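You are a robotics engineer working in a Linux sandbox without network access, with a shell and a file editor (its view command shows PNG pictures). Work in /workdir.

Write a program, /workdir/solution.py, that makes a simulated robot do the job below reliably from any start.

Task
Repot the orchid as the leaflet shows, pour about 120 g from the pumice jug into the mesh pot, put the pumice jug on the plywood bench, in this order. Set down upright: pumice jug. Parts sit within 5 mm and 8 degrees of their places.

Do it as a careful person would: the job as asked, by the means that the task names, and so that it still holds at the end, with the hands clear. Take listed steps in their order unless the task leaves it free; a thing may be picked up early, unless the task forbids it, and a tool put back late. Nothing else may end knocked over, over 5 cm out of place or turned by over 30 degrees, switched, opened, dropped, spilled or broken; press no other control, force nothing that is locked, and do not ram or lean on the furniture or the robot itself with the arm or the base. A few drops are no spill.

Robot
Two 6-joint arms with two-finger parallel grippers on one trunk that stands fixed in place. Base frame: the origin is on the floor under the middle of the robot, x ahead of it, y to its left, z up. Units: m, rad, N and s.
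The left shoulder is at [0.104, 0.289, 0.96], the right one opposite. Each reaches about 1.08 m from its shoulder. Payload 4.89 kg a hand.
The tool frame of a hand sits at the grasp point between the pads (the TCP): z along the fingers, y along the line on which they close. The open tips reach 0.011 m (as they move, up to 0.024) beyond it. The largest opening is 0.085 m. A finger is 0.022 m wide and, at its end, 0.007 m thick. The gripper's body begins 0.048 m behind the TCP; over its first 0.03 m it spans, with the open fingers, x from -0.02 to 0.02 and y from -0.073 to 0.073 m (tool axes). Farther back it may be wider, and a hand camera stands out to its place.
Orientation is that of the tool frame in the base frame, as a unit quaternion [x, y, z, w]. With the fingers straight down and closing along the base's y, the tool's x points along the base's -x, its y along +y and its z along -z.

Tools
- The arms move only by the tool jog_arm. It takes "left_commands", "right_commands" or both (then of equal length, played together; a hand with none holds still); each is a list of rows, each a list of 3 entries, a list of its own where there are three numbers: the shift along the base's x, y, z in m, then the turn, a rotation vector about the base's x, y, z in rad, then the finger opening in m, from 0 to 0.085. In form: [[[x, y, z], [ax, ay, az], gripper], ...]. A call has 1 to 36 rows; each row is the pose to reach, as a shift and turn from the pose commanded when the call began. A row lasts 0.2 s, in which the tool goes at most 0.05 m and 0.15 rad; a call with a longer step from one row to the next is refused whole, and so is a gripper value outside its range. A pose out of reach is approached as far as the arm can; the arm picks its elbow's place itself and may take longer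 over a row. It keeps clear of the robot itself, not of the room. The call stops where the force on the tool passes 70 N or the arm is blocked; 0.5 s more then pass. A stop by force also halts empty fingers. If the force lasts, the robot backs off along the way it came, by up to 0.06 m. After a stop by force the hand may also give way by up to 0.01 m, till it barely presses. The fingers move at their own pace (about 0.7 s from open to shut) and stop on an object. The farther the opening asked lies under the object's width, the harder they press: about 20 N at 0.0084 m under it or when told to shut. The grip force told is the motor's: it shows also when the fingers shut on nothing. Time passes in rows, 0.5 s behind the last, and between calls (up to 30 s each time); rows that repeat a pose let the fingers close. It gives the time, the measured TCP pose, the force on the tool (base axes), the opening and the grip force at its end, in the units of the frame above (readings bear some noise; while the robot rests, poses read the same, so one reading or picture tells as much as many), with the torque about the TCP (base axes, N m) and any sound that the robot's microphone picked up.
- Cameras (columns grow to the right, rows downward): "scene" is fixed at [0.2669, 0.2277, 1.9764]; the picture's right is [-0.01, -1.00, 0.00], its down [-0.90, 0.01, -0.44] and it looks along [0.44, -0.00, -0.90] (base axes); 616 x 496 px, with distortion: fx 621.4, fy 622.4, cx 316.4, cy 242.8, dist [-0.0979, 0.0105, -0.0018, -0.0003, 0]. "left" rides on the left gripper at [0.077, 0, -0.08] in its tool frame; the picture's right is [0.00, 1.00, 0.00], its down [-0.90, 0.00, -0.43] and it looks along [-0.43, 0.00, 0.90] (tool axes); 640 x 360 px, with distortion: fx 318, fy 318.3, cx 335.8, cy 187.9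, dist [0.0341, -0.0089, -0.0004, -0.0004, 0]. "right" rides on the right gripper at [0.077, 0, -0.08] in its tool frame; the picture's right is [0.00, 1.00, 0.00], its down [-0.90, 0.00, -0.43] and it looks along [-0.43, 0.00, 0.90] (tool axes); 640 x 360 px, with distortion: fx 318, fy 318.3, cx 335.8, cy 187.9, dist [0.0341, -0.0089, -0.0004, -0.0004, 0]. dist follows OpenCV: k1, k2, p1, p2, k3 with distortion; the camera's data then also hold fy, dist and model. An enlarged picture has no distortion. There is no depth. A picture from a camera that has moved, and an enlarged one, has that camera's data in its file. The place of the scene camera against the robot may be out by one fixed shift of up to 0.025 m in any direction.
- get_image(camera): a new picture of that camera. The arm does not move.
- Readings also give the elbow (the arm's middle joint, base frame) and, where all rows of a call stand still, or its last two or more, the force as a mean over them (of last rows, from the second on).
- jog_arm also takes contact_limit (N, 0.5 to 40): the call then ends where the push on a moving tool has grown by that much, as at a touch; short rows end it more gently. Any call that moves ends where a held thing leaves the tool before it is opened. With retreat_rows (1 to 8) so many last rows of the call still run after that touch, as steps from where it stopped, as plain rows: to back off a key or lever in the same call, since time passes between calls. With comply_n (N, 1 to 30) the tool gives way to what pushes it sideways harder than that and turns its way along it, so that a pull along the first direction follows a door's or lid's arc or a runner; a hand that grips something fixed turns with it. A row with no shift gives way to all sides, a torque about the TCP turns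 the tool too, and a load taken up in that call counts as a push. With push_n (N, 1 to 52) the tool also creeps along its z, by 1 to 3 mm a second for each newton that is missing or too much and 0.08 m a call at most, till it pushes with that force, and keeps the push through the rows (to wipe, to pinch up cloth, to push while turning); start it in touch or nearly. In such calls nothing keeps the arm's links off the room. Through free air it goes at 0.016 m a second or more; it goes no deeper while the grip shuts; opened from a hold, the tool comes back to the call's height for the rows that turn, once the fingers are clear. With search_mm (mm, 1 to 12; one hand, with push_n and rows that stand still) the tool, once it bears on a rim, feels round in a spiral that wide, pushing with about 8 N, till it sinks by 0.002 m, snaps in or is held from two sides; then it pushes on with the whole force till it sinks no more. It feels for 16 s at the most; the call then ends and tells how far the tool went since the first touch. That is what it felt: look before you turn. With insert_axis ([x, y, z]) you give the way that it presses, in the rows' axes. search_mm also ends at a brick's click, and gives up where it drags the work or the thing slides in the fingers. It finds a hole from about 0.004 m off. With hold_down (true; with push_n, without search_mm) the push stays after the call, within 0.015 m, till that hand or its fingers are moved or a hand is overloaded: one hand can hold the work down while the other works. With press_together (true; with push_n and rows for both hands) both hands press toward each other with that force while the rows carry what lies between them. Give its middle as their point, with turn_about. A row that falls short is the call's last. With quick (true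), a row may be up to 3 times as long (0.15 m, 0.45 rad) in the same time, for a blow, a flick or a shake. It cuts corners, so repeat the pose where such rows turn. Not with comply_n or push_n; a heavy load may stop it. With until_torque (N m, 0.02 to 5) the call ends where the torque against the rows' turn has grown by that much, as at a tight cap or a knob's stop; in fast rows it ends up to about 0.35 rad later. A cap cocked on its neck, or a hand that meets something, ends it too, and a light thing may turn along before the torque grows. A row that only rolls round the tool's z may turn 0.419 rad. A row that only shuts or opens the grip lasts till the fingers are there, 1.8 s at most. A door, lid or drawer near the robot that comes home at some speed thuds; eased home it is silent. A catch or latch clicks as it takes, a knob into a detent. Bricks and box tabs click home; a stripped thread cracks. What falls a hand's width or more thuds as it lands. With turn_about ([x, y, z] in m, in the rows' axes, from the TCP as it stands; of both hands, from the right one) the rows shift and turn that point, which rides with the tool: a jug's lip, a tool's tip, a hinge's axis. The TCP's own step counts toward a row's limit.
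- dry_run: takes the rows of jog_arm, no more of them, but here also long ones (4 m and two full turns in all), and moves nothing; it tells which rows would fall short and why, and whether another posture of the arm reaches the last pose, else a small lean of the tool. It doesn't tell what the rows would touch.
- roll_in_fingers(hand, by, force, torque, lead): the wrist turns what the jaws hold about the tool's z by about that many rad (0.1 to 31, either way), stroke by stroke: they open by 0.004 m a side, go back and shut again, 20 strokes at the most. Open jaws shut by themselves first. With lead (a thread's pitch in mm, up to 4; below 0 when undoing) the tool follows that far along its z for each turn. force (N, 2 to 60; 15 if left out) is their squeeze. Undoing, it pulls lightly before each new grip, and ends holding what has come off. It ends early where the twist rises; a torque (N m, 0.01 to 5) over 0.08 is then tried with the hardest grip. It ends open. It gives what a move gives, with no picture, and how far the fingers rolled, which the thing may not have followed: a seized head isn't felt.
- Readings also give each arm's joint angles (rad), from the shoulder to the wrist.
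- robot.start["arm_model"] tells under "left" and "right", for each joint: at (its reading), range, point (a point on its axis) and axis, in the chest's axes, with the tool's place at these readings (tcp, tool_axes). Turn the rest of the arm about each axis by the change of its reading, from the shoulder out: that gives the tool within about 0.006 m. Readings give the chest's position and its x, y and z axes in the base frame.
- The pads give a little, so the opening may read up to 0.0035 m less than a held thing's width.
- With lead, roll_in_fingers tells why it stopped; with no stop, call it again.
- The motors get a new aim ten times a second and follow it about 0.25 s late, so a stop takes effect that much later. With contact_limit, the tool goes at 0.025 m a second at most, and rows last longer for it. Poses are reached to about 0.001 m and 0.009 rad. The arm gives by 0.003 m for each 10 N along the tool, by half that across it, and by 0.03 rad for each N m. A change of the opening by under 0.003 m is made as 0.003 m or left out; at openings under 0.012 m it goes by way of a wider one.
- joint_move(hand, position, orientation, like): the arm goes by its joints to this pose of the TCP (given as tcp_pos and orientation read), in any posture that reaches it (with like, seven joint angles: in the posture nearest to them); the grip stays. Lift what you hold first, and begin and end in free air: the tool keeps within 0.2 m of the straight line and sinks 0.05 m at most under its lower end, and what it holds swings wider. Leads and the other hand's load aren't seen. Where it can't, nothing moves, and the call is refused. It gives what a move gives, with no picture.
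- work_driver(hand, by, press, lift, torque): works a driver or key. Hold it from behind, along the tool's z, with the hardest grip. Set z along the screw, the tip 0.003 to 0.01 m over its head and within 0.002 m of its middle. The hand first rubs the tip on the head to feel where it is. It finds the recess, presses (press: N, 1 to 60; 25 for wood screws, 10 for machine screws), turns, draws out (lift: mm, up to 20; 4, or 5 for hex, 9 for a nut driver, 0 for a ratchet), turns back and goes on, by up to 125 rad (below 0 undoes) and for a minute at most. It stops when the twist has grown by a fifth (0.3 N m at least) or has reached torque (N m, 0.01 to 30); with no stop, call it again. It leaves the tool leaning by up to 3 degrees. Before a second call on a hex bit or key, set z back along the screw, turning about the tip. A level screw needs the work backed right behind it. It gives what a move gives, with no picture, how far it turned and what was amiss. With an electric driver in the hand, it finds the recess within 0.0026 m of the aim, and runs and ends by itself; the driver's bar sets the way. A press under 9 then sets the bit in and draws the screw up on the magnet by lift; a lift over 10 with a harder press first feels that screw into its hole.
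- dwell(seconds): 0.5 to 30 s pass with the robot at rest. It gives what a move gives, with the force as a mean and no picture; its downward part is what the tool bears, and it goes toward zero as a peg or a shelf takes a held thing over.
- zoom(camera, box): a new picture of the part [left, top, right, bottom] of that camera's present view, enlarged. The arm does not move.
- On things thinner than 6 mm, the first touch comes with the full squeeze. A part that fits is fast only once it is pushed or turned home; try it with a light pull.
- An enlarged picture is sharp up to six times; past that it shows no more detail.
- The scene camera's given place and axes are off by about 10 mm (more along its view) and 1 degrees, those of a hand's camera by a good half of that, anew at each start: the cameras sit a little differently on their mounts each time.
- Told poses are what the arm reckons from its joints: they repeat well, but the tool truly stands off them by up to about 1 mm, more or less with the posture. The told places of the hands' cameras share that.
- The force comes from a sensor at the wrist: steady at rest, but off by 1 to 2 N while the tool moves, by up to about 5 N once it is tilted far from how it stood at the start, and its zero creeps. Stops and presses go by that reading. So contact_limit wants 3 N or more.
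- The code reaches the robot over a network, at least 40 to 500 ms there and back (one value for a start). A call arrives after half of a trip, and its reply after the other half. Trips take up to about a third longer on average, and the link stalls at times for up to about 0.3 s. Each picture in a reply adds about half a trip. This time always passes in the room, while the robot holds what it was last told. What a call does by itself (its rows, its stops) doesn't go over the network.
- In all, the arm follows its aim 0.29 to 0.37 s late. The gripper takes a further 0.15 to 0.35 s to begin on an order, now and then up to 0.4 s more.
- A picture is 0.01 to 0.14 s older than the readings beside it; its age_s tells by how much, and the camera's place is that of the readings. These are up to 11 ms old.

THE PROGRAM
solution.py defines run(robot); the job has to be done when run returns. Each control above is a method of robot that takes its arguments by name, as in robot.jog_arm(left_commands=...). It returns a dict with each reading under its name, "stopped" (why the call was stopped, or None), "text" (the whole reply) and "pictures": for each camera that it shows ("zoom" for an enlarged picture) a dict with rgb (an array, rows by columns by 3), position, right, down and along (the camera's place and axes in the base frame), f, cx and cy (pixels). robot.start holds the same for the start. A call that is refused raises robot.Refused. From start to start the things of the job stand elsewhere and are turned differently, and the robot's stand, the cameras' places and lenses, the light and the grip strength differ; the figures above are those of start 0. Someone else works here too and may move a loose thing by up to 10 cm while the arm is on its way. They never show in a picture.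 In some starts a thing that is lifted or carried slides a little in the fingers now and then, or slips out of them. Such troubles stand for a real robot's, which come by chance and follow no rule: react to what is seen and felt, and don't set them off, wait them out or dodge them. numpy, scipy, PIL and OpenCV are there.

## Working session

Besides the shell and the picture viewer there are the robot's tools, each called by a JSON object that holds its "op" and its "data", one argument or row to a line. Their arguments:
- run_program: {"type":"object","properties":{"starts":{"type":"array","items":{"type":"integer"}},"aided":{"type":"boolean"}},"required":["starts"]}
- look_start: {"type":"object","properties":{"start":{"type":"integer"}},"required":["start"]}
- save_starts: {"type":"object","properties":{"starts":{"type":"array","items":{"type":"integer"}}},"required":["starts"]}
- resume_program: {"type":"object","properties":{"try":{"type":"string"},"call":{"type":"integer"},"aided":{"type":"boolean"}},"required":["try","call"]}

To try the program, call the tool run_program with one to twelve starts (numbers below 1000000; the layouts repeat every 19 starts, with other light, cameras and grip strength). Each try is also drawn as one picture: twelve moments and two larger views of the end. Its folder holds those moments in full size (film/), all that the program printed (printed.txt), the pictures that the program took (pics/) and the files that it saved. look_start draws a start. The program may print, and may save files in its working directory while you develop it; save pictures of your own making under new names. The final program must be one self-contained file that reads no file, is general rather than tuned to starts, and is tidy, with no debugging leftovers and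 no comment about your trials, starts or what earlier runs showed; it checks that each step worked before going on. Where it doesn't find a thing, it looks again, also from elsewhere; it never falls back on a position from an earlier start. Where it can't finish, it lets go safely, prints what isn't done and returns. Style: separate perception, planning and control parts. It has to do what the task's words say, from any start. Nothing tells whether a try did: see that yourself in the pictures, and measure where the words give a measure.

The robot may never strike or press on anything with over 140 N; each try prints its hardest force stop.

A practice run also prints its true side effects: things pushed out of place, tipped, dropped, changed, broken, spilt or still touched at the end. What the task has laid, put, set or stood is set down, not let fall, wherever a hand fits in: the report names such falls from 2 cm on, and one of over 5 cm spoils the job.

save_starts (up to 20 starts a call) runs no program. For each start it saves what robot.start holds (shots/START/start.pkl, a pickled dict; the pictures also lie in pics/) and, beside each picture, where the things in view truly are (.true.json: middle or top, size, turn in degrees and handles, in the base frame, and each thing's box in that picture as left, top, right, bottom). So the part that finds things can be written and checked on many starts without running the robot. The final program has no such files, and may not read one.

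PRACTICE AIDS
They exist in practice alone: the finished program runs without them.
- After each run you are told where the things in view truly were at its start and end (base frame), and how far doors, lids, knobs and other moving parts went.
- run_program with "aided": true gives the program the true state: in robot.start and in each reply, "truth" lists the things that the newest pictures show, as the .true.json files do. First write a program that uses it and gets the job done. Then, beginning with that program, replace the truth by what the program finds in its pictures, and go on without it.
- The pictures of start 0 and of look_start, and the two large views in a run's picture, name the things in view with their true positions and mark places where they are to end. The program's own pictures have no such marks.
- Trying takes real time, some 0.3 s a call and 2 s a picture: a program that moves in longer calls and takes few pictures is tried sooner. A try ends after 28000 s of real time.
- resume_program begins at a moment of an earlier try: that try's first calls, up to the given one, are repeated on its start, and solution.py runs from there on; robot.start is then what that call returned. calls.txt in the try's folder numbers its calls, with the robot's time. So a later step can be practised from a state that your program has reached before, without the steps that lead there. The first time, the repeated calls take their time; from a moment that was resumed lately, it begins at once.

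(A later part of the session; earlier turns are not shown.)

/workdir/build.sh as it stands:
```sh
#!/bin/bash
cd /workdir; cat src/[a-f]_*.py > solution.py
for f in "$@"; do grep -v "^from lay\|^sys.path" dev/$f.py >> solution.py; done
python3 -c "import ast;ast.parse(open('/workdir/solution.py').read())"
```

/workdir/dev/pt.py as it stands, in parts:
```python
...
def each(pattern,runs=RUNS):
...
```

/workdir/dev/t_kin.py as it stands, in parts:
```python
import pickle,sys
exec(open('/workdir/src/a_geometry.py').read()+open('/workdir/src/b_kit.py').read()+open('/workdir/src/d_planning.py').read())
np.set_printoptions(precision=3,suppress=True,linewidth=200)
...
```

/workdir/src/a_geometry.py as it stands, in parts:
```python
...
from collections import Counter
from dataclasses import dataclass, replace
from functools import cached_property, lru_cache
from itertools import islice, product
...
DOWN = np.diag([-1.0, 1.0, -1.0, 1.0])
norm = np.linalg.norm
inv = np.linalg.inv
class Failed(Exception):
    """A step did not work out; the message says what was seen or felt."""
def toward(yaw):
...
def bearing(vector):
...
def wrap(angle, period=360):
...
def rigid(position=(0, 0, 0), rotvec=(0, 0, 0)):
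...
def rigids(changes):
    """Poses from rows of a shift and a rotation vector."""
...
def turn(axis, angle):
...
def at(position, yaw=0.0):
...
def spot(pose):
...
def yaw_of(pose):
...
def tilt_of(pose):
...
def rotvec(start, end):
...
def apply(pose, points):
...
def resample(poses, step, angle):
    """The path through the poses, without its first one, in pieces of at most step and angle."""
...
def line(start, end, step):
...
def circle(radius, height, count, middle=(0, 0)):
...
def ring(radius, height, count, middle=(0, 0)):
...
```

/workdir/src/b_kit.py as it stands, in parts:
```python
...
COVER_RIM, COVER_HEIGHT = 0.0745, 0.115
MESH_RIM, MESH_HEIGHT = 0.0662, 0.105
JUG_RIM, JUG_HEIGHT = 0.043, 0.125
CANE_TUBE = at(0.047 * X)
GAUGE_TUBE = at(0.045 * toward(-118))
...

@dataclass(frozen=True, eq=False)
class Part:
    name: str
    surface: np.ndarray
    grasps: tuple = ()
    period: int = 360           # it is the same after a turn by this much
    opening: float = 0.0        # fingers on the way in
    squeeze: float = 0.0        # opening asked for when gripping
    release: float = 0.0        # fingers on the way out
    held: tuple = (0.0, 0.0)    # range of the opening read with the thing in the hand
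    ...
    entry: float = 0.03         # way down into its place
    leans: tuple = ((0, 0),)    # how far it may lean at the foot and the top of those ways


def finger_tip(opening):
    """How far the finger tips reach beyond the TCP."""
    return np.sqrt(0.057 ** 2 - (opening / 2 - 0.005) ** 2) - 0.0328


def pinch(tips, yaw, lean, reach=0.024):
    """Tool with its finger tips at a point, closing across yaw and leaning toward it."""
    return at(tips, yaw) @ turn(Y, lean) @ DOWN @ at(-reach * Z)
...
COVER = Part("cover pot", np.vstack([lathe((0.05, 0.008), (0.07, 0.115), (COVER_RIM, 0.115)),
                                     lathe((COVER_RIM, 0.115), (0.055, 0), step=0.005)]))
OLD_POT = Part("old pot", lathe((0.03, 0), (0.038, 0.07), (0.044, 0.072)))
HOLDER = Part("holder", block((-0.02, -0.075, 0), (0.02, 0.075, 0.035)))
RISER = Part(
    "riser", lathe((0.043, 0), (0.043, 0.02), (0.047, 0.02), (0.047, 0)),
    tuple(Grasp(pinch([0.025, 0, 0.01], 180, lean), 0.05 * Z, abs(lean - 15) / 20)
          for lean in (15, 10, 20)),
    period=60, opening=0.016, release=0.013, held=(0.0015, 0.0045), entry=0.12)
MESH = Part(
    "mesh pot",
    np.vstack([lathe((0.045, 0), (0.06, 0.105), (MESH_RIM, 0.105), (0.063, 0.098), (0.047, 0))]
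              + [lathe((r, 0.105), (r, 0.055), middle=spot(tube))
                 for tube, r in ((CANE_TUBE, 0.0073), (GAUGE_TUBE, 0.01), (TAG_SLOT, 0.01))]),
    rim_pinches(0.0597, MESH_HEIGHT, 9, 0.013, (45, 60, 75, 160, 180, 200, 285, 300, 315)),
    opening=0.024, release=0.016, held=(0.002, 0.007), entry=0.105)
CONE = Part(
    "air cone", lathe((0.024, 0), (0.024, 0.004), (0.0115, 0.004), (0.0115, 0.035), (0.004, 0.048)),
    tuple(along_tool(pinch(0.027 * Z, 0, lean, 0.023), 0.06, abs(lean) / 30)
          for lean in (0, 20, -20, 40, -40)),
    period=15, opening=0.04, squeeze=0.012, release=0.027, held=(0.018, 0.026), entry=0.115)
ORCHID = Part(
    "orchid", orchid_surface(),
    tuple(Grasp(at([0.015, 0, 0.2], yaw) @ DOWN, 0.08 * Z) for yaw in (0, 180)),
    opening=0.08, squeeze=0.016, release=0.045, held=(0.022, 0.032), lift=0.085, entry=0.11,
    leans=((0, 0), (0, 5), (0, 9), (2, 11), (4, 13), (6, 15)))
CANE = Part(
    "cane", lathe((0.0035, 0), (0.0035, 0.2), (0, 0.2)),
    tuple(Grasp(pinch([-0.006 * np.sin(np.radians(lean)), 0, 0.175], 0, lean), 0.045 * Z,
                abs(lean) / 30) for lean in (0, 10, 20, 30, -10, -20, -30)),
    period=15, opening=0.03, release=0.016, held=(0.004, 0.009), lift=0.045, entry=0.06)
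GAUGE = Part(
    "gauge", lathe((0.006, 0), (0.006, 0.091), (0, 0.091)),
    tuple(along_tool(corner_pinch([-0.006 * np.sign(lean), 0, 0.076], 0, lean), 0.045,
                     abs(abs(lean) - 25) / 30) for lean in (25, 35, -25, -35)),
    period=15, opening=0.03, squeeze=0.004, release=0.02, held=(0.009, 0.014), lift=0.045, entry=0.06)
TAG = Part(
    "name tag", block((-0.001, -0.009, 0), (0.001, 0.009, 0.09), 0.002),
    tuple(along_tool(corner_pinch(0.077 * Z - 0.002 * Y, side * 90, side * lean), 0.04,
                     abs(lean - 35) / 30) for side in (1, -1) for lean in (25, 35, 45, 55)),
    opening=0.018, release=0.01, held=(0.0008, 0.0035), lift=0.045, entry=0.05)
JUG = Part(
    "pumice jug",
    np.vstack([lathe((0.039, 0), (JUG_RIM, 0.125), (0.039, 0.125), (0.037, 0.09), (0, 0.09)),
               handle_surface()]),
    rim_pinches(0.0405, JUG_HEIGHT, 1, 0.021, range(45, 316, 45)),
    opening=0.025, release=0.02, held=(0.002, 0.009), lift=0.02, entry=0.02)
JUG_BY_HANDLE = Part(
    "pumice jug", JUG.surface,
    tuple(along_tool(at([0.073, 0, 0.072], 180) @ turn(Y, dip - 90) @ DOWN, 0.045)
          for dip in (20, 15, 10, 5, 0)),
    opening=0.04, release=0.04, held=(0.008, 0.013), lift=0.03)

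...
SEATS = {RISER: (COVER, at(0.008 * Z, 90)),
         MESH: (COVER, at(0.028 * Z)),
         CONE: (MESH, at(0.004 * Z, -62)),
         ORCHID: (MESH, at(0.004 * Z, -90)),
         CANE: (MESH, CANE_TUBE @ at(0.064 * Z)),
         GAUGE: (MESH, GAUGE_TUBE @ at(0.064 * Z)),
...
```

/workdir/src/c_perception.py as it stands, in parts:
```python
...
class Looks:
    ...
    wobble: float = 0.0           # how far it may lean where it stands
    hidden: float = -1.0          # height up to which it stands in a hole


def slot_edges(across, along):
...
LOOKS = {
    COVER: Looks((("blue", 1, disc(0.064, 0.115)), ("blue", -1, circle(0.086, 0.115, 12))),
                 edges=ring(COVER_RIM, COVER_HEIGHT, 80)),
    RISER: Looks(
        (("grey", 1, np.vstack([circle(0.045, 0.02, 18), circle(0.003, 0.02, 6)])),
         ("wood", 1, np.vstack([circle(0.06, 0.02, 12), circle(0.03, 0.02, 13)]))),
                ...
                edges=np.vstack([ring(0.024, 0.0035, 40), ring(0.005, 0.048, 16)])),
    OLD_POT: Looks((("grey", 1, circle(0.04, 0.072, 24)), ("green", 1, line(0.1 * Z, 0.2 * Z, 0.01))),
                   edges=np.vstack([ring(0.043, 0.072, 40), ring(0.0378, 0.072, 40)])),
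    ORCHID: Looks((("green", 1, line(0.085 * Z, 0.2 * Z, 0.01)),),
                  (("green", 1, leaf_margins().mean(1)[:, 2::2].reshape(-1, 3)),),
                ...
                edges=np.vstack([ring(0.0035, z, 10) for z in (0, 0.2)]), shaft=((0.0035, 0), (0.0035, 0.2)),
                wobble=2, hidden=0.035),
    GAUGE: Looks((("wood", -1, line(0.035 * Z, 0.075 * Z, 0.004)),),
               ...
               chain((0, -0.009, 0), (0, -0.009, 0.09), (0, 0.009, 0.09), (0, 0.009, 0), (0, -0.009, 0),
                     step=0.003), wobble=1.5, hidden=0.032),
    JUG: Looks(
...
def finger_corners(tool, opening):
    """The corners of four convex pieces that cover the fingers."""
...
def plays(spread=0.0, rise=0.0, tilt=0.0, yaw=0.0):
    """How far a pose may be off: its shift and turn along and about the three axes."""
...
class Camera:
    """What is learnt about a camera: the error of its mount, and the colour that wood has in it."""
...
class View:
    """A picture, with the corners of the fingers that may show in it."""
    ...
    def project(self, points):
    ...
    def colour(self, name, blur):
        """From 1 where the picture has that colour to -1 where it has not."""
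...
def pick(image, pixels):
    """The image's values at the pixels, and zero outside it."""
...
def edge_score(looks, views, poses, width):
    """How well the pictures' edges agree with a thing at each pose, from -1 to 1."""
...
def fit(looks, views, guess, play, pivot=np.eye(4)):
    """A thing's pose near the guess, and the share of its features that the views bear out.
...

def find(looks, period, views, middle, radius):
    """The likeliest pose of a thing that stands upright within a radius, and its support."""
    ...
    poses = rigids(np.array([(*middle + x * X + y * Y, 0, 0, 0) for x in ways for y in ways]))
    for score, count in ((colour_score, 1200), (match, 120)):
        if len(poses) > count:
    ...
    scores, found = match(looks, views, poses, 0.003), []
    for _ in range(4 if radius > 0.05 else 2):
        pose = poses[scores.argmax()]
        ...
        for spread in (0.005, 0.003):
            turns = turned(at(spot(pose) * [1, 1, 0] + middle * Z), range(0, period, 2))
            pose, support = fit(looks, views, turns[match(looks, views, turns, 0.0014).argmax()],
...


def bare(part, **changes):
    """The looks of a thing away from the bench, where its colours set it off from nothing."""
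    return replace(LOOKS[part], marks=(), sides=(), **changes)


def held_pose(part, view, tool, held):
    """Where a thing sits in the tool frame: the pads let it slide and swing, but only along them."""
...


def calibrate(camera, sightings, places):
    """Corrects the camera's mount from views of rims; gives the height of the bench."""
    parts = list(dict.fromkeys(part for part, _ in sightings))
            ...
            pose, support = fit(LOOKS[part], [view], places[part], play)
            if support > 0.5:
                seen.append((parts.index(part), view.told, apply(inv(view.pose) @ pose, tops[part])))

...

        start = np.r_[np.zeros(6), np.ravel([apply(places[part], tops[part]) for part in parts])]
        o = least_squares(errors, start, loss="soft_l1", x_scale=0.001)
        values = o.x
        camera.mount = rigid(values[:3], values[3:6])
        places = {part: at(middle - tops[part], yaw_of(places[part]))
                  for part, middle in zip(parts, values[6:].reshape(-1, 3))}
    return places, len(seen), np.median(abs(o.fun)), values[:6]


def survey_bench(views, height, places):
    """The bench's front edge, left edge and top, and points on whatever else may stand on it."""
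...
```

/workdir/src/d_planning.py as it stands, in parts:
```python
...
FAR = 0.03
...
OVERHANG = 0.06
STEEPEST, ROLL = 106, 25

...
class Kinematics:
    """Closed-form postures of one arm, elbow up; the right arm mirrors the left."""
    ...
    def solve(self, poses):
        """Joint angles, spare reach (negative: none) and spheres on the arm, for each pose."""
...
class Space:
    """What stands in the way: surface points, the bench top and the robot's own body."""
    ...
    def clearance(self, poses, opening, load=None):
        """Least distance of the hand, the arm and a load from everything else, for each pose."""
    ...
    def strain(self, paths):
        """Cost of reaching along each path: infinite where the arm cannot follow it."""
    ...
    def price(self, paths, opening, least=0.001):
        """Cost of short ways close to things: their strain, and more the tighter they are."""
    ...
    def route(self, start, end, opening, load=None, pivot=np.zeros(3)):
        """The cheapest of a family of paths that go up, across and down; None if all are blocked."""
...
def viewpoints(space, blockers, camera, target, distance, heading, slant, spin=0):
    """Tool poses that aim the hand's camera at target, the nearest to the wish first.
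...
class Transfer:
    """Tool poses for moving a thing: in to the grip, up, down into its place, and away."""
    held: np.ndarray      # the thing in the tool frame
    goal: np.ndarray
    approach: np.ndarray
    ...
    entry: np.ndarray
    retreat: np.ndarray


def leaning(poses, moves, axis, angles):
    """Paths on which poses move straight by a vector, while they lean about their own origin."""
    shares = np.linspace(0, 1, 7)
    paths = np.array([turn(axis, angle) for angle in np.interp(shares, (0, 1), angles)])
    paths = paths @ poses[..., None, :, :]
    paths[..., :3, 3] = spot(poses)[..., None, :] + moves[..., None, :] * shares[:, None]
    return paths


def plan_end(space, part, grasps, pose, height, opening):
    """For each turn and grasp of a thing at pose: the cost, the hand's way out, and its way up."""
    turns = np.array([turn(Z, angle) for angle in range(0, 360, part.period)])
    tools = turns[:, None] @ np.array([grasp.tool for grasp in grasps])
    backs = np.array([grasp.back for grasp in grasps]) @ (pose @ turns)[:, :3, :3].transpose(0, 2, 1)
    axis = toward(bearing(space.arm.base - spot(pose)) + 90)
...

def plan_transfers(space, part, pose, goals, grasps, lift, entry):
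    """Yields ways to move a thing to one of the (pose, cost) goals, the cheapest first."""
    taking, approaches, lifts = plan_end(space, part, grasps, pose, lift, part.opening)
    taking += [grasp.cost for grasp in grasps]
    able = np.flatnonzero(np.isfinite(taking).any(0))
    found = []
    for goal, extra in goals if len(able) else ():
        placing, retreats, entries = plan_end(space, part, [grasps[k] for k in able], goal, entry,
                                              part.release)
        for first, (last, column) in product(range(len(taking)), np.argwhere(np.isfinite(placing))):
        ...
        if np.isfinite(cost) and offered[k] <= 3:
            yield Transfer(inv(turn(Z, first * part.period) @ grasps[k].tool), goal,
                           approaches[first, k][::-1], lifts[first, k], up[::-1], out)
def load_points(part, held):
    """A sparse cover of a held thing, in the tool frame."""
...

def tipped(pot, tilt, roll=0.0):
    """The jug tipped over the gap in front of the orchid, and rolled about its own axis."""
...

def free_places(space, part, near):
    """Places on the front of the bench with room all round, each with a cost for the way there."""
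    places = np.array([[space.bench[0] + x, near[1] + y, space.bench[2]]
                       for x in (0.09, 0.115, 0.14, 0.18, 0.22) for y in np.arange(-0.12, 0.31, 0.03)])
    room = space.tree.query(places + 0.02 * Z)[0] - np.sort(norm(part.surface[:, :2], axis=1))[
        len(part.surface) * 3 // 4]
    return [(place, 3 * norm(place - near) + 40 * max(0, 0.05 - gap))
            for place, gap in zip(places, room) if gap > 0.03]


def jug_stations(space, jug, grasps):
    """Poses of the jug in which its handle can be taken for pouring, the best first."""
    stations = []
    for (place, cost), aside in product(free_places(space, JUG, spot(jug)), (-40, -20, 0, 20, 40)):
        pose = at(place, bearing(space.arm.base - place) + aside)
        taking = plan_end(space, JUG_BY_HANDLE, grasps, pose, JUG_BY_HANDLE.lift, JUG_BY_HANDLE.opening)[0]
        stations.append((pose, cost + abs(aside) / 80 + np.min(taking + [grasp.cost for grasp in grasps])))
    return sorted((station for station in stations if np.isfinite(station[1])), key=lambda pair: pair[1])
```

```bash
cd /workdir; python3 - <<'E'
s=open('src/b_kit.py').read()
s=s.replace('''@dataclass(frozen=True, eq=False)
class Part:
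    name: str
''','''@dataclass(frozen=True, eq=False)
class Part:
    """A thing and one way to handle it; parts of the same name stand for the same thing."""
    name: str
''')
s=s.replace('''    leans: tuple = ((0, 0),)    # how far it may lean at the foot and the top of those ways
''','''    leans: tuple = ((0, 0),)    # how far it may lean at the foot and the top of those ways
    foot: float = 0.0           # height of its foot over the bench where it first stands
    slack: float = np.inf       # least slide in the fingers that the hand's camera can tell

    def __eq__(self, other):
        return self.name == other.name

    def __hash__(self):
        return hash(self.name)
''')
s=s.replace("held=(0.0015, 0.0045), entry=0.12)","held=(0.0015, 0.0045), entry=0.12, slack=0.002)")
s=s.replace("held=(0.002, 0.007), entry=0.105)","held=(0.002, 0.007), entry=0.105, slack=0.001)")
s=s.replace("held=(0.018, 0.026), entry=0.115)","held=(0.018, 0.026), entry=0.115, slack=0.003)")
s=s.replace("(4, 13), (6, 15)))","(4, 13), (6, 15)), foot=0.004, slack=0.009)")
s=s.replace("held=(0.004, 0.009), lift=0.045, entry=0.06)","held=(0.004, 0.009), lift=0.045, entry=0.06, foot=0.006)")
s=s.replace("held=(0.009, 0.014), lift=0.045, entry=0.06)","held=(0.009, 0.014), lift=0.045, entry=0.06,\n    foot=0.006)")
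s=s.replace("held=(0.0008, 0.0035), lift=0.045, entry=0.05)","held=(0.0008, 0.0035), lift=0.045, entry=0.05, foot=0.006)")
s=s.replace("held=(0.008, 0.013), lift=0.03)","held=(0.008, 0.013), slack=0.011)")
s=s.replace("CANE_TUBE = at","GRAMS_TO_POUR = 120\nCANE_TUBE = at")
open('src/b_kit.py','w').write(s)

s=open('src/c_perception.py').read()
a=s.index('    OLD_POT: Looks('); b=s.index('    ORCHID: Looks(')
s=s[:a]+s[b:]
s=s.replace('''    hidden: float = -1.0          # height up to which it stands in a hole
''','''    hidden: float = -1.0          # height up to which it stands in a hole
    enough: float = 0.55          # support with which it counts as seen
''')
s=s.replace("wobble=2, hidden=0.035)","wobble=2, hidden=0.035, enough=0.72)").replace("wobble=1.5, hidden=0.032)","wobble=1.5, hidden=0.032, enough=0.68)")
a=s.index('def find('); b=s.index("    for score, count in")
s=s[:a]+'''def around(middle, radius):
    """A level grid of places to search."""
    ways = np.arange(-radius, radius + 0.001, min(0.006, radius / 4))
    return np.array([middle + (x, y, 0) for x in ways for y in ways])


def find(looks, period, views, places):
    """The likeliest pose of a thing that stands upright near one of the places, and its support."""
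    poses = rigids(np.c_[places, 0 * places])
'''+s[b:]
s=s.replace("range(4 if radius > 0.05 else 2)","range(4 if len(places) > 1000 else 2)").replace("at(spot(pose) * [1, 1, 0] + middle * Z)","at([*spot(pose)[:2], places[0, 2]])")
a=s.index('def bare('); b=s.index('def held_pose')
s=s[:a]+'''def bare(part, **changes):
    """The looks of a thing away from the bench, where only its edges can be relied on."""
    return replace(LOOKS[part], marks=(), sides=(), **changes)


'''+s[b:]
s=s.replace('''"""Corrects the camera's mount from views of rims; gives the height of the bench."""''','''"""Corrects the camera's mount from views of things with a rim, and gives their better places."""''')
s=s.replace("if support > 0.5:\n                seen","if support > 0.45:\n                seen")
s=s.replace('''        o = least_squares(errors, start, loss="soft_l1", x_scale=0.001)
        values = o.x
''','''        values = least_squares(errors, start, loss="soft_l1", x_scale=0.001).x
''').replace("    return places, len(seen), np.median(abs(o.fun)), values[:6]","    return places")
s+='''

def wood_colour(views):
    return np.median(np.vstack([view.light[view.colour("wood", 1.0) > 0.5] for view in views]), 0)


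def pumice_level(views, jugs):
    """The mean height of the pumice in the jug, from views into it while it leans different ways.

    The views may be out by some centimetres, so each is set right by the jug's rim."""
    rim = Looks((), edges=np.vstack([ring(JUG_RIM, JUG_HEIGHT, 60), ring(0.04, JUG_HEIGHT, 60)]))
    shifts = rigids(np.pad(around(np.zeros(3), 0.008) * 7.5, ((0, 0), (0, 3))))
    shifts = (shifts[:, None] @ rigids(np.pad(around(np.zeros(3), 0.008)[::2], ((0, 0), (0, 3))))).reshape(-1, 4, 4)
    shift = shifts[sum(edge_score(rim, [view], shifts @ jug, 0.002) for view, jug in zip(views, jugs)).argmax()]
    across = np.arange(-0.033, 0.0331, 0.0006)
    heights = np.arange(0.005, JUG_HEIGHT, 0.001)
    cells = np.stack(np.meshgrid(across, across, heights), -1)
    layers = []
    for view, jug in zip(views, jugs):
        pose, support = fit(rim, [view], shift @ jug, plays(0.002, 0.015))
        log("  rim", (spot(pose) - spot(jug)) * 1000, round(support, 2))
        if support < 0.4:
            raise Failed("the jug's rim is not to be seen")
        light = view.light.mean(-1)
        layers.append(pick(cv2.GaussianBlur(light, (0, 0), 0.8) - cv2.GaussianBlur(light, (0, 0), 6),
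                           view.project(apply(pose, cells))))
    pooled = lambda values: cv2.GaussianBlur(values, (0, 0), 4)
    mismatch = pooled(np.var(layers, 0)) / (pooled(np.mean(np.square(layers), 0)) + 1e-4)
    inside = norm(cells[:, :, 0, :2], axis=-1) < 0.03
    found = np.sort(heights[mismatch.argmin(-1)][inside])
    return found[len(found) // 10:-len(found) // 10].mean()
'''
open('src/c_perception.py','w').write(s)

s=open('src/d_planning.py').read()
s=s.replace('''    held: np.ndarray      # the thing in the tool frame
''','''    part: Part
    held: np.ndarray      # the thing in the tool frame
''').replace('''    retreat: np.ndarray


def leaning''','''    retreat: np.ndarray

    def undone(self):
        """The transfer that takes the thing back to where it stood."""
        return replace(self, goal=self.lift[0] @ self.held, entry=self.lift[::-1], retreat=self.approach[::-1])

    def regripped(self, held):
        """The transfer for a thing that sits in the hand otherwise than planned."""
        change = self.held @ inv(held)
        return Transfer(self.part, held, self.goal, *(
            path @ change for path in (self.approach, self.lift, self.entry, self.retreat)))


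def leaning''')
s=s.replace("def plan_end(space, part, grasps, pose, height, opening):","def plan_end(space, part, pose, height, opening):").replace("np.array([grasp.tool for grasp in grasps])\n    backs = np.array([grasp.back for grasp in grasps])","np.array([grasp.tool for grasp in part.grasps])\n    backs = np.array([grasp.back for grasp in part.grasps])")
s=s.replace("def plan_transfers(space, part, pose, goals, grasps, lift, entry):","def plan_transfers(space, part, pose, goals):")
s=s.replace('''plan_end(space, part, grasps, pose, lift, part.opening)
    taking += [grasp.cost for grasp in grasps]''','''plan_end(space, part, pose, part.lift, part.opening)
    taking += [grasp.cost for grasp in part.grasps]''')
s=s.replace('''    found = []
    for goal, extra''','''    taken, found = replace(part, grasps=[part.grasps[k] for k in able]), []
    for goal, extra''')
s=s.replace('''plan_end(space, part, [grasps[k] for k in able], goal, entry,
                                              part.release)''','''plan_end(space, taken, goal, part.entry, part.release)''')
s=s.replace("yield Transfer(inv(turn(Z, first * part.period) @ grasps[k].tool), goal,","yield Transfer(part, inv(turn(Z, first * part.period) @ part.grasps[k].tool), goal,")
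a=s.index('def tipped(')
s=s[:a]+'''def free_places(space, part, near):
    """Places on the front of the bench with room all round, each with a cost for the way there."""
    places = np.array([[space.bench[0] + x, near[1] + y, space.bench[2]]
                       for x in (0.09, 0.115, 0.14, 0.18, 0.22) for y in np.arange(-0.12, 0.31, 0.03)])
    room = space.tree.query(places + 0.02 * Z)[0] - np.percentile(norm(part.surface[:, :2], axis=1), 75)
    return sorted(((place, 3 * norm(place - near) + 40 * max(0, 0.05 - gap))
                   for place, gap in zip(places, room) if gap > 0.03 and place[1] < space.bench[1] - 0.1),
                  key=lambda pair: pair[1])


def detours(space, part, pose, seat):
    """Goals on the way for a thing that cannot be taken to its seat in one go."""
    if part == MESH:
        yield [(seat @ turn(Z, angle), abs(angle) / 100) for angle in (30, -30, 60, -60, 100, -100)]
    if not part.foot:
        near = np.array([space.bench[0] + 0.15, seat[1, 3] - 0.1, space.bench[2]])
        yield [(at(place, yaw_of(pose) + angle), cost) for place, cost in free_places(space, part, near)[:3]
               for angle in ((0, 50, -50) if part.period == 360 else (0,))]


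def tipped(pot, tilt, roll):
    """The jug tipped over the gap in front of the orchid, and rolled about its own axis."""
    lip = spot(pot) + [-0.046, -0.004, MESH_HEIGHT + np.interp(tilt, (45, 60, 80), (0.032, 0.02, 0.01))]
    return at(lip) @ turn(Y, tilt) @ at([-JUG_RIM, 0, -JUG_HEIGHT]) @ turn(Z, roll)


def pouring_roll(space, pot, tool):
    """The cost of a whole pour with the tool at that place on the jug, and the best mean roll for it."""
    rolls = range(150, 211, 15)
    jugs = np.array([[tipped(pot, tilt, roll + rock) for tilt, rock in (
        (45, 0), (60, 0), (80, 0), (80, ROCK), (80, -ROCK), (STEEPEST, -ROCK), (STEEPEST, ROCK))] for roll in rolls])
    return min(zip(space.price(jugs @ tool, 0.012), rolls))


def pouring_jug(space, pot):
    """The jug with those grasps of its handle with which the arm can go through a pour."""
    grasps = [replace(grasp, cost=pouring_roll(space, pot, grasp.tool)[0]) for grasp in JUG_BY_HANDLE.grasps]
    if all(np.isinf(grasp.cost) for grasp in grasps):
        raise Failed("there is no room to pour")
    return replace(JUG_BY_HANDLE, grasps=[grasp for grasp in grasps if np.isfinite(grasp.cost)])


def taking_cost(space, part, pose):
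    return np.min(plan_end(space, part, pose, part.lift, part.opening)[0] + [grasp.cost for grasp in part.grasps])


def jug_stations(space, jug, pose):
    """Poses of the jug in which its handle can be taken for pouring, the best first."""
    stations = []
    for (place, cost), aside in product(free_places(space, jug, spot(pose)), (-40, -20, 0, 20, 40)):
        station = at(place, bearing(space.arm.base - place) + aside)
        stations.append((station, cost + abs(aside) / 80 + taking_cost(space, jug, station)))
    return sorted((station for station in stations if np.isfinite(station[1])), key=lambda pair: pair[1])[:8]


def swayed(jug, angle):
    """The jug leant to one side, about the grip on its handle."""
    return jug @ at(0.072 * Z) @ turn(X, angle) @ at(-0.072 * Z)


def showing_pose(space, held, eye, near):
    """A pose of the held jug, with room to sway, in which a camera at the eye sees down into it."""
    options = []
    for x, y, z, aside in product((-0.22, -0.16, -0.1), (-0.2, -0.13, -0.06, 0), (0.12, 0.18, 0.24), (-20, 0, 20)):
        place = near + (x, y, z)
        axis = np.cross(Z, (eye - place) / norm(eye - place))
        jug = rigid(place, axis) @ turn(Z, bearing(space.arm.base - place) + aside)
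        tools = np.array([swayed(jug, angle) for angle in range(-40, 61, 20)]) @ inv(held)
        sight = cKDTree(line(place + 0.15 * Z, eye, 0.02)).query(space.arm.solve(tools[2])[2])[0].min()
        room = min(space.clearance(tools, 0.012, load_points(JUG, held)).min(), sight - 0.1)
        options.append((space.strain(tools) + 200 * (FAR - room) + norm((x, y, z)) + abs(aside) / 100, jug))
    cost, jug = min(options, key=lambda option: option[0])
    if cost > 5:
        raise Failed("there is no room to look into the jug")
    return jug
'''
s=s.replace("STEEPEST, ROLL = 106, 25","STEEPEST, ROCK = 106, 25")
open('src/d_planning.py','w').write(s)
E
cat > src/e_control.py <<'E'


# ======================================================================================
# Control
# ======================================================================================

class Arm:
    """One arm with its gripper and camera. Rows count from the pose last commanded, so that is kept."""

    def __init__(self, robot, side):
        self.robot, self.side, self.reading = robot, side, robot.start
        self.aim, self.opening = self.pose(), 0.085
        self.kinematics, self.camera = Kinematics(robot.start, side), Camera()
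        self.finder = View(robot.start["pictures"][side], self.camera)
        self.lens = inv(self.pose()) @ self.finder.told

    def pose(self):
        swing = Rotation.from_quat(self.reading[f"{self.side}_orientation"]).as_rotvec()
        return rigid(self.reading[f"{self.side}_tcp_pos"], swing)

    def width(self):
        return self.reading[f"{self.side}_grip_width"]

    def holds(self, part):
        return self.opening == part.squeeze and part.held[0] <= self.width() <= part.held[1]

    def play(self, poses, **options):
        """One row for each pose; False if the arm was stopped or fell short."""
        for first in range(0, len(poses), 36):
            batch = poses[first:first + 36]
            rows = [[(spot(pose) - spot(self.aim)).tolist(), rotvec(self.aim, pose).tolist(),
                     self.opening] for pose in batch]
            try:
                self.reading = self.robot.jog_arm(**{f"{self.side}_commands": rows}, **options)
            except self.robot.Refused as refusal:
                raise Failed(f"a move was refused: {refusal}") from refusal
            self.aim = batch[-1]
            if self.reading["stopped"] or norm(spot(self.pose()) - spot(self.aim)) > 0.006:
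                self.aim = self.pose()
                return False
        return True

    def follow(self, poses, step=0.04, **options):
        return self.play(resample([self.aim, *poses], step, 4.8) + [poses[-1]], **options)

    def travel(self, poses, step=0.04):
        """Follows poses through free air."""
        if not self.follow(poses, step):
            raise Failed(f"the arm did not get through ({self.reading['stopped'] or 'it fell short'})")

    def feel(self, poses, step=0.005):
        """Follows poses slowly; False if it touched something on the way."""
        return self.follow(poses, step, contact_limit=4)

    def grip(self, opening):
        self.opening = opening
        self.play([self.aim] * 3)

    def picture(self, points=None):
        """A picture from the hand's camera, enlarged to the points if there are any."""
        if points is None:
            picture = self.robot.get_image(camera=self.side)["pictures"][self.side]
        else:
            self.finder.told = self.pose() @ self.lens
            picture = enlarged(self.robot, self.side, self.finder, points)
        return View(picture, self.camera, finger_corners(self.pose(), self.width()))


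def enlarged(robot, camera, finder, points):
    """The part of a camera's view that takes in the points."""
    pixels = finder.project(points)
    half = finder.size * np.clip(((np.ptp(pixels, axis=0) + 36) / finder.size).max(), 1 / 5, 1) / 2
    middle = np.clip((pixels.min(0) + pixels.max(0)) / 2, half, finder.size - half)
    box = np.r_[middle - half, middle + half].astype(int).tolist()
    return robot.zoom(camera=camera, box=box)["pictures"]["zoom"]
E
cat > src/f_job.py <<'E'


# ======================================================================================
# The job
# ======================================================================================

PARKED = at([0.45, -0.45, 1.2]) @ DOWN
# Until the bench has been seen, everything under this level and beyond this side counts as solid.
UNSEEN = np.array([0.3, 0.53, 1.02])
# The middle of the space in front of the arm that is searched, at the usual height of a bench.
SEARCHED = np.array([0.75, 0.2, 0.74])
OVERVIEW = [at((x, y, z), yaw) @ turn(Y, pitch) @ DOWN for x, y, z, yaw, pitch in (
    (0.75, 0.35, 1.2, -60, 0), (0.8, 0.45, 1.2, -90, 20), (0.8, 0.15, 1.15, -90, -20),
    (0.5, 0.2, 1.2, 0, 0), (0.7, 0.2, 1.15, 60, -20), (0.7, -0.05, 1.2, 90, 20))]
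# Views for measuring the camera's mount: what to look at, heading, slant and spin.
CALIBRATION = ((RISER, 70, 35, 0), (RISER, 0, 10, 0), (RISER, -70, 35, 0), (RISER, -20, 30, -110),
               (COVER, 0, 45, 0), (COVER, 0, 20, 70))
# Views for measuring a thing: distance, and the heading and slant of each.
SIDES = {COVER: (0.28, (0, 20)), RISER: (0.26, (0, 12)), MESH: (0.24, (0, 20)), CONE: (0.24, (0, 15)),
         ORCHID: (0.34, (45, 35), (-30, 35)), CANE: (0.28, (45, 40), (-30, 40)),
         GAUGE: (0.2, (30, 40), (-35, 40)), TAG: (0.2, (30, 40), (-35, 40)), JUG: (0.28, (0, 20))}
# Places tried in turn where a thing does not go in, along and across the camera's view.
NUDGES = 0.0018 * np.array([(0, 0), (1, 0), (-1, 0), (0, 1), (0, -1), (2, 0), (-2, 0),
                            (1, 1), (1, -1), (-1, -1), (-1, 1), (3, 0), (-3, 0)])
GRAMS_A_METRE, EMPTY_LEVEL = 3100, 0.021
GRAMS_A_DEGREE, EMPTY_TILT = 4.7, 112


class Bench:
    """Keeps track of where things are, and takes the hand's camera round to find out."""

    def __init__(self, arm):
        self.arm, self.places = arm, {}
        self.edges, self.clutter = UNSEEN, np.zeros((1, 3))

    def space(self, *without):
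        clouds = [apply(pose, part.surface) for part, pose in self.places.items() if part not in without]
        return Space(self.arm.kinematics, self.edges, clouds + [self.clutter])

    def seat(self, part):
        host, place = SEATS[part]
        return self.places[host] @ place

    def in_pot(self, part):
        return part != COVER and norm((spot(self.places[part]) - spot(self.places[COVER]))[:2]) < COVER_RIM

    def seated(self, part):
        error = inv(self.seat(part)) @ self.places[part]
        turned_right = part.period <= 15 or abs(wrap(yaw_of(error), part.period)) < 6
        return turned_right and norm(spot(error)) < 0.0045 and tilt_of(error) < 6

    def reach(self, poses):
        """Takes the empty hand to the first of the poses to which there is a way, and opens it."""
        space = self.space()
        for pose in poses:
            way = space.route(self.arm.aim, pose, max(self.arm.opening, 0.01))
            if way is not None:
                self.arm.travel([*way[::2], pose])
                if self.arm.opening < 0.085:
                    self.arm.grip(0.085)
                return
        raise Failed("the hand has no way to go")

    def overview(self):
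        views = []
        for pose in OVERVIEW:
            self.reach([pose])
            views.append(self.arm.picture())
        return views

    def view(self, part, distance, heading, slant, spin=0):
        points = apply(self.places[part], part.surface)
        blockers = self.space(part, COVER, MESH, HOLDER, OLD_POT, RISER, CONE)
        self.reach(viewpoints(self.space(), blockers, self.arm.lens, (points.min(0) + points.max(0)) / 2,
                              distance, heading, slant, spin))
        return self.arm.picture(points)

    def note(self, part, pose):
        """Keeps a measured pose. The tag's faces look alike, so it goes on facing the same way."""
        facing = self.places[part][:3, 0] if part in self.places else -X
        self.places[part] = pose @ turn(Z, 180) if part == TAG and pose[:3, 0] @ facing < 0 else pose
        if part == ORCHID and not self.in_pot(part):
            self.places[OLD_POT] = at([*spot(pose)[:2], self.level()])

    def level(self):
        return self.places[COVER][2, 3] if COVER in self.places else SEARCHED[2]

    def search(self, part, views, ruled_out=()):
        """Notes the likeliest place of a thing on the bench that no other thing takes up."""
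        middle, radius = (spot(self.places[CANE]), 0.13) if part == TAG and not self.in_pot(CANE) else (SEARCHED, 0.45)
        places = around(np.r_[middle[:2], self.level() + part.foot], radius)
        others = [spot(pose) for other, pose in self.places.items() if other not in (part, HOLDER, OLD_POT)]
        for other in [*others, *ruled_out]:
            places = places[norm((places - other)[:, :2], axis=1) > 0.035]
        self.note(part, find(LOOKS[part], part.period, views, places)[0])

    def survey(self):
        """Finds the bench and everything on it, and measures how the camera sits on the hand."""
        camera, views = self.arm.camera, self.overview()
        camera.wood = wood_colour(views)
        for view in views:
            view.maps.clear()
        for parts in ((COVER,), (RISER, MESH)):
            for part in parts:
                self.search(part, views)
            self.places = calibrate(camera, list(product(self.places, views)), self.places)
        for part in (ORCHID, JUG, CONE, CANE, TAG):
            self.search(part, views)
        cane, tag = spot(self.places[CANE]), spot(self.places[TAG])
        self.places[GAUGE] = at((cane + tag) / 2)
        self.places[HOLDER] = at((cane + tag) / 2 - GAUGE.foot * Z, bearing(cane - tag) + 90)
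        self.edges, self.clutter = survey_bench(views, self.level(), self.places)
        sightings = [(part, self.view(part, 0.26, *side)) for part, *side in CALIBRATION]
        cover = calibrate(camera, sightings + list(product((COVER, RISER), views)), self.places)[COVER]
        shift = at(spot(cover) - spot(self.places[COVER]))
        self.places = {part: shift @ pose for part, pose in self.places.items()}
        self.edges, self.clutter = survey_bench(views, self.level(), self.places)

    def measure(self, part, aside=0):
        """Measures a thing from close by; False if it is not about where it was thought to be."""
        distance, *sides = SIDES[part]
        views = [self.view(part, distance, heading + aside, slant) for heading, slant in sides]
        guess = self.places[part]
        looks, radius = (bare(part), 0.012) if self.in_pot(part) else (LOOKS[part], 0.024)
        pose, support = find(looks, part.period, views, around(spot(guess), radius))
        if support < looks.enough + 0.1:
            pose, support = max([(pose, support)] + [fit(bare(part), views, start, plays(0.005, 0.008, 5, 5))
                                                     for start in (pose, guess)], key=lambda pair: pair[1])
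        if support < looks.enough:
            return False
        self.note(part, pose)
        if self.in_pot(part) and part not in (RISER, MESH):
            pose, support = fit(bare(MESH), views, self.places[MESH], plays(0.002, 0.001, yaw=2))
            if support > 0.5:
                self.note(MESH, pose)
        return True

    def look(self, part):
        """Measures a thing, from elsewhere if need be, and searches the bench if it is gone."""
        if self.measure(part) or self.measure(part, aside=-40):
            return
        belief, ruled_out = self.places[part], []
        for _ in range(2):
            self.search(part, self.overview(), ruled_out)
            if self.measure(part):
                return
            ruled_out.append(spot(self.places[part]))
        self.places[part] = belief
        raise Failed(f"the {part.name} is not to be found")

    def still_there(self, part):
        guess = self.places[part]
        pose, support = fit(bare(part), [self.arm.picture(apply(guess, part.surface))], guess,
                            plays(0.0015, 0.0005, yaw=1.5))
        return support > 0.45 and norm(spot(pose) - spot(guess)) < 0.004


class Job:
    def __init__(self, robot):
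        self.robot, self.arm = robot, Arm(robot, "left")
        self.bench = Bench(self.arm)
        self.plan = None            # the transfer under way while the hand holds a thing
        self.full_level, self.poured, self.tilt = None, 0.0, None

    def choose(self, part, goals):
        """The cheapest transfer that the hand can get to and carry out, with the way to it."""
        space, whole = self.bench.space(part), self.bench.space()
        for plan in islice(plan_transfers(space, part, self.bench.places[part], goals), 20):
            if space.route(plan.lift[-1], plan.entry[0], part.held[1], load_points(part, plan.held),
                           spot(plan.held)) is not None:
                way = whole.route(self.arm.aim, plan.approach[0], part.opening)
                if way is not None:
                    return plan, way
        return None

    def get_ready(self, part, offers):
        """Takes the open hand up to a thing, for the first set of goals on offer that it can go to."""
        unmoved = False
        for _ in range(3):
            choice = next(filter(None, (self.choose(part, goals) for goals in offers())), None)
            if choice is None:
                raise Failed(f"there is no way to move the {part.name}")
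            plan, way = choice
            self.arm.opening = part.opening
            self.arm.travel([*way[::2], way[-1]])
            if unmoved or self.bench.still_there(part):
                return plan
            before = spot(self.bench.places[part])
            self.bench.look(part)
            unmoved = norm(spot(self.bench.places[part]) - before) < 0.004
        raise Failed(f"the {part.name} does not stay where it is")

    def take(self, part, offers):
        plan = self.get_ready(part, offers)
        if not self.arm.feel(plan.approach):
            self.arm.follow(plan.approach[:1], 0.01)
            raise Failed(f"the fingers met something on their way to the {part.name}")
        self.plan = plan
        self.arm.grip(part.squeeze)
        if not (self.arm.holds(part) and self.arm.follow(plan.lift, 0.01) and self.arm.holds(part)):
            raise Failed(f"the {part.name} is not in the hand")

    def carry(self, pose):
        """Takes the held thing to a pose."""
        arm, part, held = self.arm, self.plan.part, self.plan.held
        way = self.bench.space(part).route(arm.aim, pose @ inv(held), arm.width() + 0.002,
                                           load_points(part, held), spot(held))
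        if way is None:
            raise Failed(f"there is no way to carry the {part.name}")
        arm.travel([*way[::2], way[-1]])
        if not arm.holds(part):
            raise Failed(f"the {part.name} is no longer in the hand")

    def check_grip(self):
        """Looks at the held thing, and allows for it if it has slid."""
        arm, part, held = self.arm, self.plan.part, self.plan.held
        if np.isfinite(part.slack):
            seen, support = held_pose(part, arm.picture(apply(arm.pose() @ held, part.surface)), arm.pose(), held)
            if support > 0.5 and norm(spot(seen) - spot(held)) > part.slack:
                self.plan = self.plan.regripped(seen)

    def lower(self):
        """Lowers the held thing until it rests in its place, feeling for the opening if it is blocked."""
        arm, entry = self.arm, self.plan.entry
        seat, path = entry[-1], entry[:-1]
        across = toward(bearing(seat[:3, 1]))
        for nudge in NUDGES * (2 if np.isfinite(self.plan.part.slack) else 1):
            shift = at(nudge @ [np.cross(across, Z), across])
            free = arm.feel(shift @ [*path, at(0.005 * Z) @ seat]) and arm.feel([shift @ at(-0.008 * Z) @ seat], 0.001)
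            height = arm.pose()[2, 3] - seat[2, 3]
            log("  lower", self.plan.part.name, nudge, "free", free, "h", round(height * 1000, 1), (spot(arm.pose()) - spot(shift @ seat)) * 1000)
            if not arm.holds(self.plan.part):
                break
            if not free and height < 0.018:
                return
            clear = entry[0] if free else at(0.006 * Z) @ inv(shift) @ arm.pose()
            arm.follow([shift @ clear], 0.01)
            path = [clear, *(pose for pose in entry[:-1] if pose[2, 3] < clear[2, 3] - 0.003)]
        arm.follow(entry[:1], 0.01)
        raise Failed(f"the {self.plan.part.name} does not go into its place")

    def put(self):
        self.carry(self.plan.entry[0] @ self.plan.held)
        self.check_grip()
        self.lower()
        plan, self.plan = self.plan, None
        shift = at(spot(self.arm.pose()) - spot(plan.entry[-1]))
        self.bench.places[plan.part] = plan.goal
        self.arm.grip(plan.part.release)
        self.arm.follow(shift @ plan.retreat, 0.01)

    def free_hand(self):
        """After a mishap: puts back what is still held, or sets it down on the spot, and lets go."""
        if self.plan is None:
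            return
        arm, plan = self.arm, self.plan
        if arm.holds(plan.part):
            try:
                self.plan = plan.undone()
                return self.put()
            except Failed:
                arm.feel([at(-0.3 * Z) @ arm.aim])
        self.plan = None
        arm.grip(plan.part.opening)
        arm.feel([at(spot(plan.approach[0]) - spot(plan.approach[-1])) @ arm.aim])

    def install(self, part):
        """Moves a part until it is seen to sit in its place."""
        bench = self.bench
        for _ in range(4):
            bench.look(part)
            if bench.seated(part):
                return
            near = norm(spot(bench.seat(part)) - spot(bench.places[part])) < 0.012
            handled = replace(part, lift=0.004, entry=0.004) if near else (
                replace(part, lift=part.entry) if bench.in_pot(part) else part)

            def offers():
                yield [(bench.seat(part), 0)]
                yield from detours(bench.space(part), part, bench.places[part], bench.seat(part))

            self.take(handled, offers)
            self.put()
        raise Failed(f"the {part.name} does not sit in its place")

    def take_jug(self):
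        """Takes the jug by its handle; if that is out of reach, the jug is first moved by its rim."""
        bench = self.bench
        bench.look(JUG)
        jug = pouring_jug(bench.space(JUG), bench.places[MESH])
        if taking_cost(bench.space(JUG), jug, bench.places[JUG]) > min(grasp.cost for grasp in jug.grasps) + 1:
            self.take(JUG, lambda: [jug_stations(bench.space(JUG), jug, bench.places[JUG])])
            self.put()
            bench.look(JUG)
        self.take(jug, lambda: [[(bench.places[JUG], 0)]])

    def read_level(self, shake):
        """Shows the jug's inside to the scene camera, after shaking the pumice level if asked."""
        arm, finder = self.arm, View(self.robot.start["pictures"]["scene"], Camera())
        jug = showing_pose(self.bench.space(JUG), self.plan.held, spot(finder.told), spot(self.bench.places[COVER]))
        self.carry(jug)
        self.check_grip()
        held, views, jugs = self.plan.held, [], []
        if shake:
            arm.travel([swayed(jug, angle) @ inv(held) for angle in (30, 60, 60, 30, 0, -33)])
        for angle in (-8, 0, 8):
            arm.travel([swayed(jug, angle) @ inv(held)])
            jugs.append(arm.pose() @ held)
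            frame = apply(jug, circle(0.085, JUG_HEIGHT, 12))
            views.append(View(enlarged(self.robot, "scene", finder, frame), finder.camera))
        return pumice_level(views, jugs)

    def tip(self, tilt):
        """Tips the jug over the pot in steps, rocking it so that the grains trickle rather than gush."""
        pot, held = self.bench.places[MESH], self.plan.held
        roll = pouring_roll(self.bench.space(JUG), pot, inv(held))[1]
        self.carry(tipped(pot, 45, roll))
        steps = [*np.arange(tilt, 78, -3)[::-1], tilt]
        poses = [tipped(pot, angle, roll) for angle in (52, 60, 70)]
        poses += [tipped(pot, angle, roll + rock) for angle in steps for rock in ROCK * np.array([0.5, 1, 0.5, 0, -0.5, -1, -0.5, 0])]
        poses += [tipped(pot, angle, roll) for angle in (80, 70, 60, 52, 45)]
        self.arm.travel(np.array(poses) @ inv(held))

    def pour(self):
        """Pours in rounds, each a little steeper, and reads in between how far the level has sunk."""
        self.take_jug()
        if self.full_level is None:
            self.full_level = self.read_level(shake=False)
            left = GRAMS_A_METRE * (self.full_level - EMPTY_LEVEL) - GRAMS_TO_POUR
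            self.tilt = EMPTY_TILT - (left + 15) / GRAMS_A_DEGREE
        else:
            self.poured = GRAMS_A_METRE * (self.full_level - self.read_level(shake=True))
        for _ in range(8):
            if self.poured > GRAMS_TO_POUR - 6:
                return
            self.tip(min(self.tilt, STEEPEST))
            self.poured = GRAMS_A_METRE * (self.full_level - self.read_level(shake=True))
            log("POURED", round(self.poured, 1), "tilt", round(self.tilt, 1), "full", self.full_level)
            self.tilt += np.clip((GRAMS_TO_POUR - 3 - self.poured) / GRAMS_A_DEGREE, 0.5, 5)
        raise Failed(f"only about {self.poured:.0f} g came out of the jug")

    def put_jug_down(self):
        if self.plan is not None:
            self.put()
        self.bench.look(JUG)

    def run(self):
        """Does the steps in order, each again after a mishap, and gives those that are not done."""
        steps = [("finding the things", self.bench.survey)]
        steps += [(f"placing the {part.name}", partial(self.install, part)) for part in SEATS]
        steps += [("pouring the pumice", self.pour), ("setting the jug down", self.put_jug_down)]
        Arm(self.robot, "right").follow([PARKED])
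        mishaps = 0
        while steps and mishaps < 4:
            name, step = steps[0]
            try:
                step()
                steps, mishaps = steps[1:], 0
            except Failed as failure:
                print(f"While {name}: {failure}.")
                mishaps += 1
                self.free_hand()
        with suppress(Failed):
            self.bench.reach(OVERVIEW[3:])
        return [name for name, _ in steps]


def run(robot):
    job = Job(robot)
    undone = job.run()
    print("Not done: " + ", ".join(undone) if undone else f"Done; about {job.poured:.0f} g were poured.")
E
sed -i 's/^from functools import cached_property, lru_cache/from functools import cached_property, lru_cache, partial/; s/^from dataclasses import/from contextlib import suppress\nfrom dataclasses import/' src/a_geometry.py
cat > dev/trace.py <<'E'

import pickle as _pk, time as _tm, traceback as _tb
np.set_printoptions(precision=1,suppress=True,linewidth=200)
_S={'n':0,'job':None}
def log(*a):
    j=_S['job']
    with open('log.txt','a') as f: print(f"{j.arm.reading['time']:5.0f}" if j else '',*a,file=f)
def _pack(views):
    return [dict(png=cv2.imencode('.png',np.uint8(np.round(np.exp(v.light)-8)))[1],told=v.told,focal=v.focal,centre=v.centre,lens=v.lens,fingers=v.fingers) for v in views]
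def _save(kind,name,views,**more):
    _S['n']+=1; j=_S['job']
    _pk.dump(dict(kind=kind,name=name,views=_pack(views),places={p.name:P for p,P in j.bench.places.items()},tool=j.arm.pose(),width=j.arm.width(),mount=j.arm.camera.mount,wood=j.arm.camera.wood,edges=j.bench.edges,**more),open(f"d{_S['n']:03d}_{kind}_{name.replace(' ','')}.pkl",'wb'))
def _fmt(P): return f"[{P[0,3]*1000:.1f} {P[1,3]*1000:.1f} {P[2,3]*1000:.1f}] yaw {yaw_of(P):.1f} tilt {tilt_of(P):.1f}"
def _hook(owner,name,after):
    old=owner[name] if isinstance(owner,dict) else getattr(owner,name)
    def new(*a,**k):
        r=old(*a,**k); after(r,*a,**k); return r
    owner.__setitem__(name,new) if isinstance(owner,dict) else setattr(owner,name,new)
_G=globals(); _V=[]; _F=[]
_hook(Job,'__init__',lambda r,j,rb:_S.update(job=j))
_hook(Arm,'picture',lambda r,*a:_V.append(r))
_hook(_G,'fit',lambda r,*a:_F.append(r))
_hook(_G,'find',lambda r,*a:(_F.clear(),_F.append(r)))
def _flush(kind,name,**m): _save(kind,name,_V,**m); _V.clear()
_hook(Bench,'overview',lambda r,b:_flush('survey','all'))
_hook(Bench,'search',lambda r,b,p,*a:log('search',p.name,_fmt(b.places[p]),f'su {_F[0][1]:.2f}'))
def _sv(r,b):
    _flush('calib','all',clutter=b.clutter); m=b.arm.camera.mount; log('mount',spot(m)*1000,np.degrees(rotvec(np.eye(4),m))*10,'edges',b.edges*1000,'cover',_fmt(b.places[COVER]))
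_hook(Bench,'survey',_sv)
def _ms(r,b,p,**k):
    e=inv(b.seat(p))@b.places[p] if p in SEATS and b.in_pot(p) else None
    log('look' if r else 'MISSED',p.name,_fmt(b.places[p]),'su',*[f'{s:.2f}' for _,s in _F[:4]],*(('SEAT',spot(e)*1000,round(wrap(yaw_of(e),p.period),1),b.seated(p)) if e is not None else ())); _flush('look',p.name)
_hook(Bench,'measure',_ms)
def _st(r,b,p):
    if not r or _F[-1][1]<0.55: log('near' if r else 'NOT THERE',p.name,_fmt(_F[-1][0]),f'{_F[-1][1]:.2f}')
    _flush('near',p.name)
_hook(Bench,'still_there',_st)
def _hp(r,p,v,tool,held):
    log('  held',p.name,tool[:3,:3]@(spot(r[0])-spot(held))*1000,f'ang {np.degrees(norm(rotvec(r[0],held))):.1f} su {r[1]:.2f}'); _flush('carried',p.name,held=held)
_hook(_G,'held_pose',_hp)
_hook(Job,'carry',lambda r,j,pose:log('  carried',j.plan.part.name,'w',j.arm.width(),'servo',(spot(j.arm.pose()@j.plan.held)-spot(pose))*1000))
_pl=pumice_level
def pumice_level(views,jugs):
    _save('level','jug',views,jugs=jugs); r=_pl(views,jugs); log('level',round(r*1000,1)); return r
_fh=Job.free_hand
def _free(j):
    import sys; log('MISHAP',sys.exc_info()[1],'| w',j.arm.width(),_fmt(j.arm.pose()),j.arm.reading['stopped']); _fh(j)
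Job.free_hand=_free
E
./build.sh trace; wc -l solution.py; python3 -c "import solution"
```

```text
1517 solution.py
```

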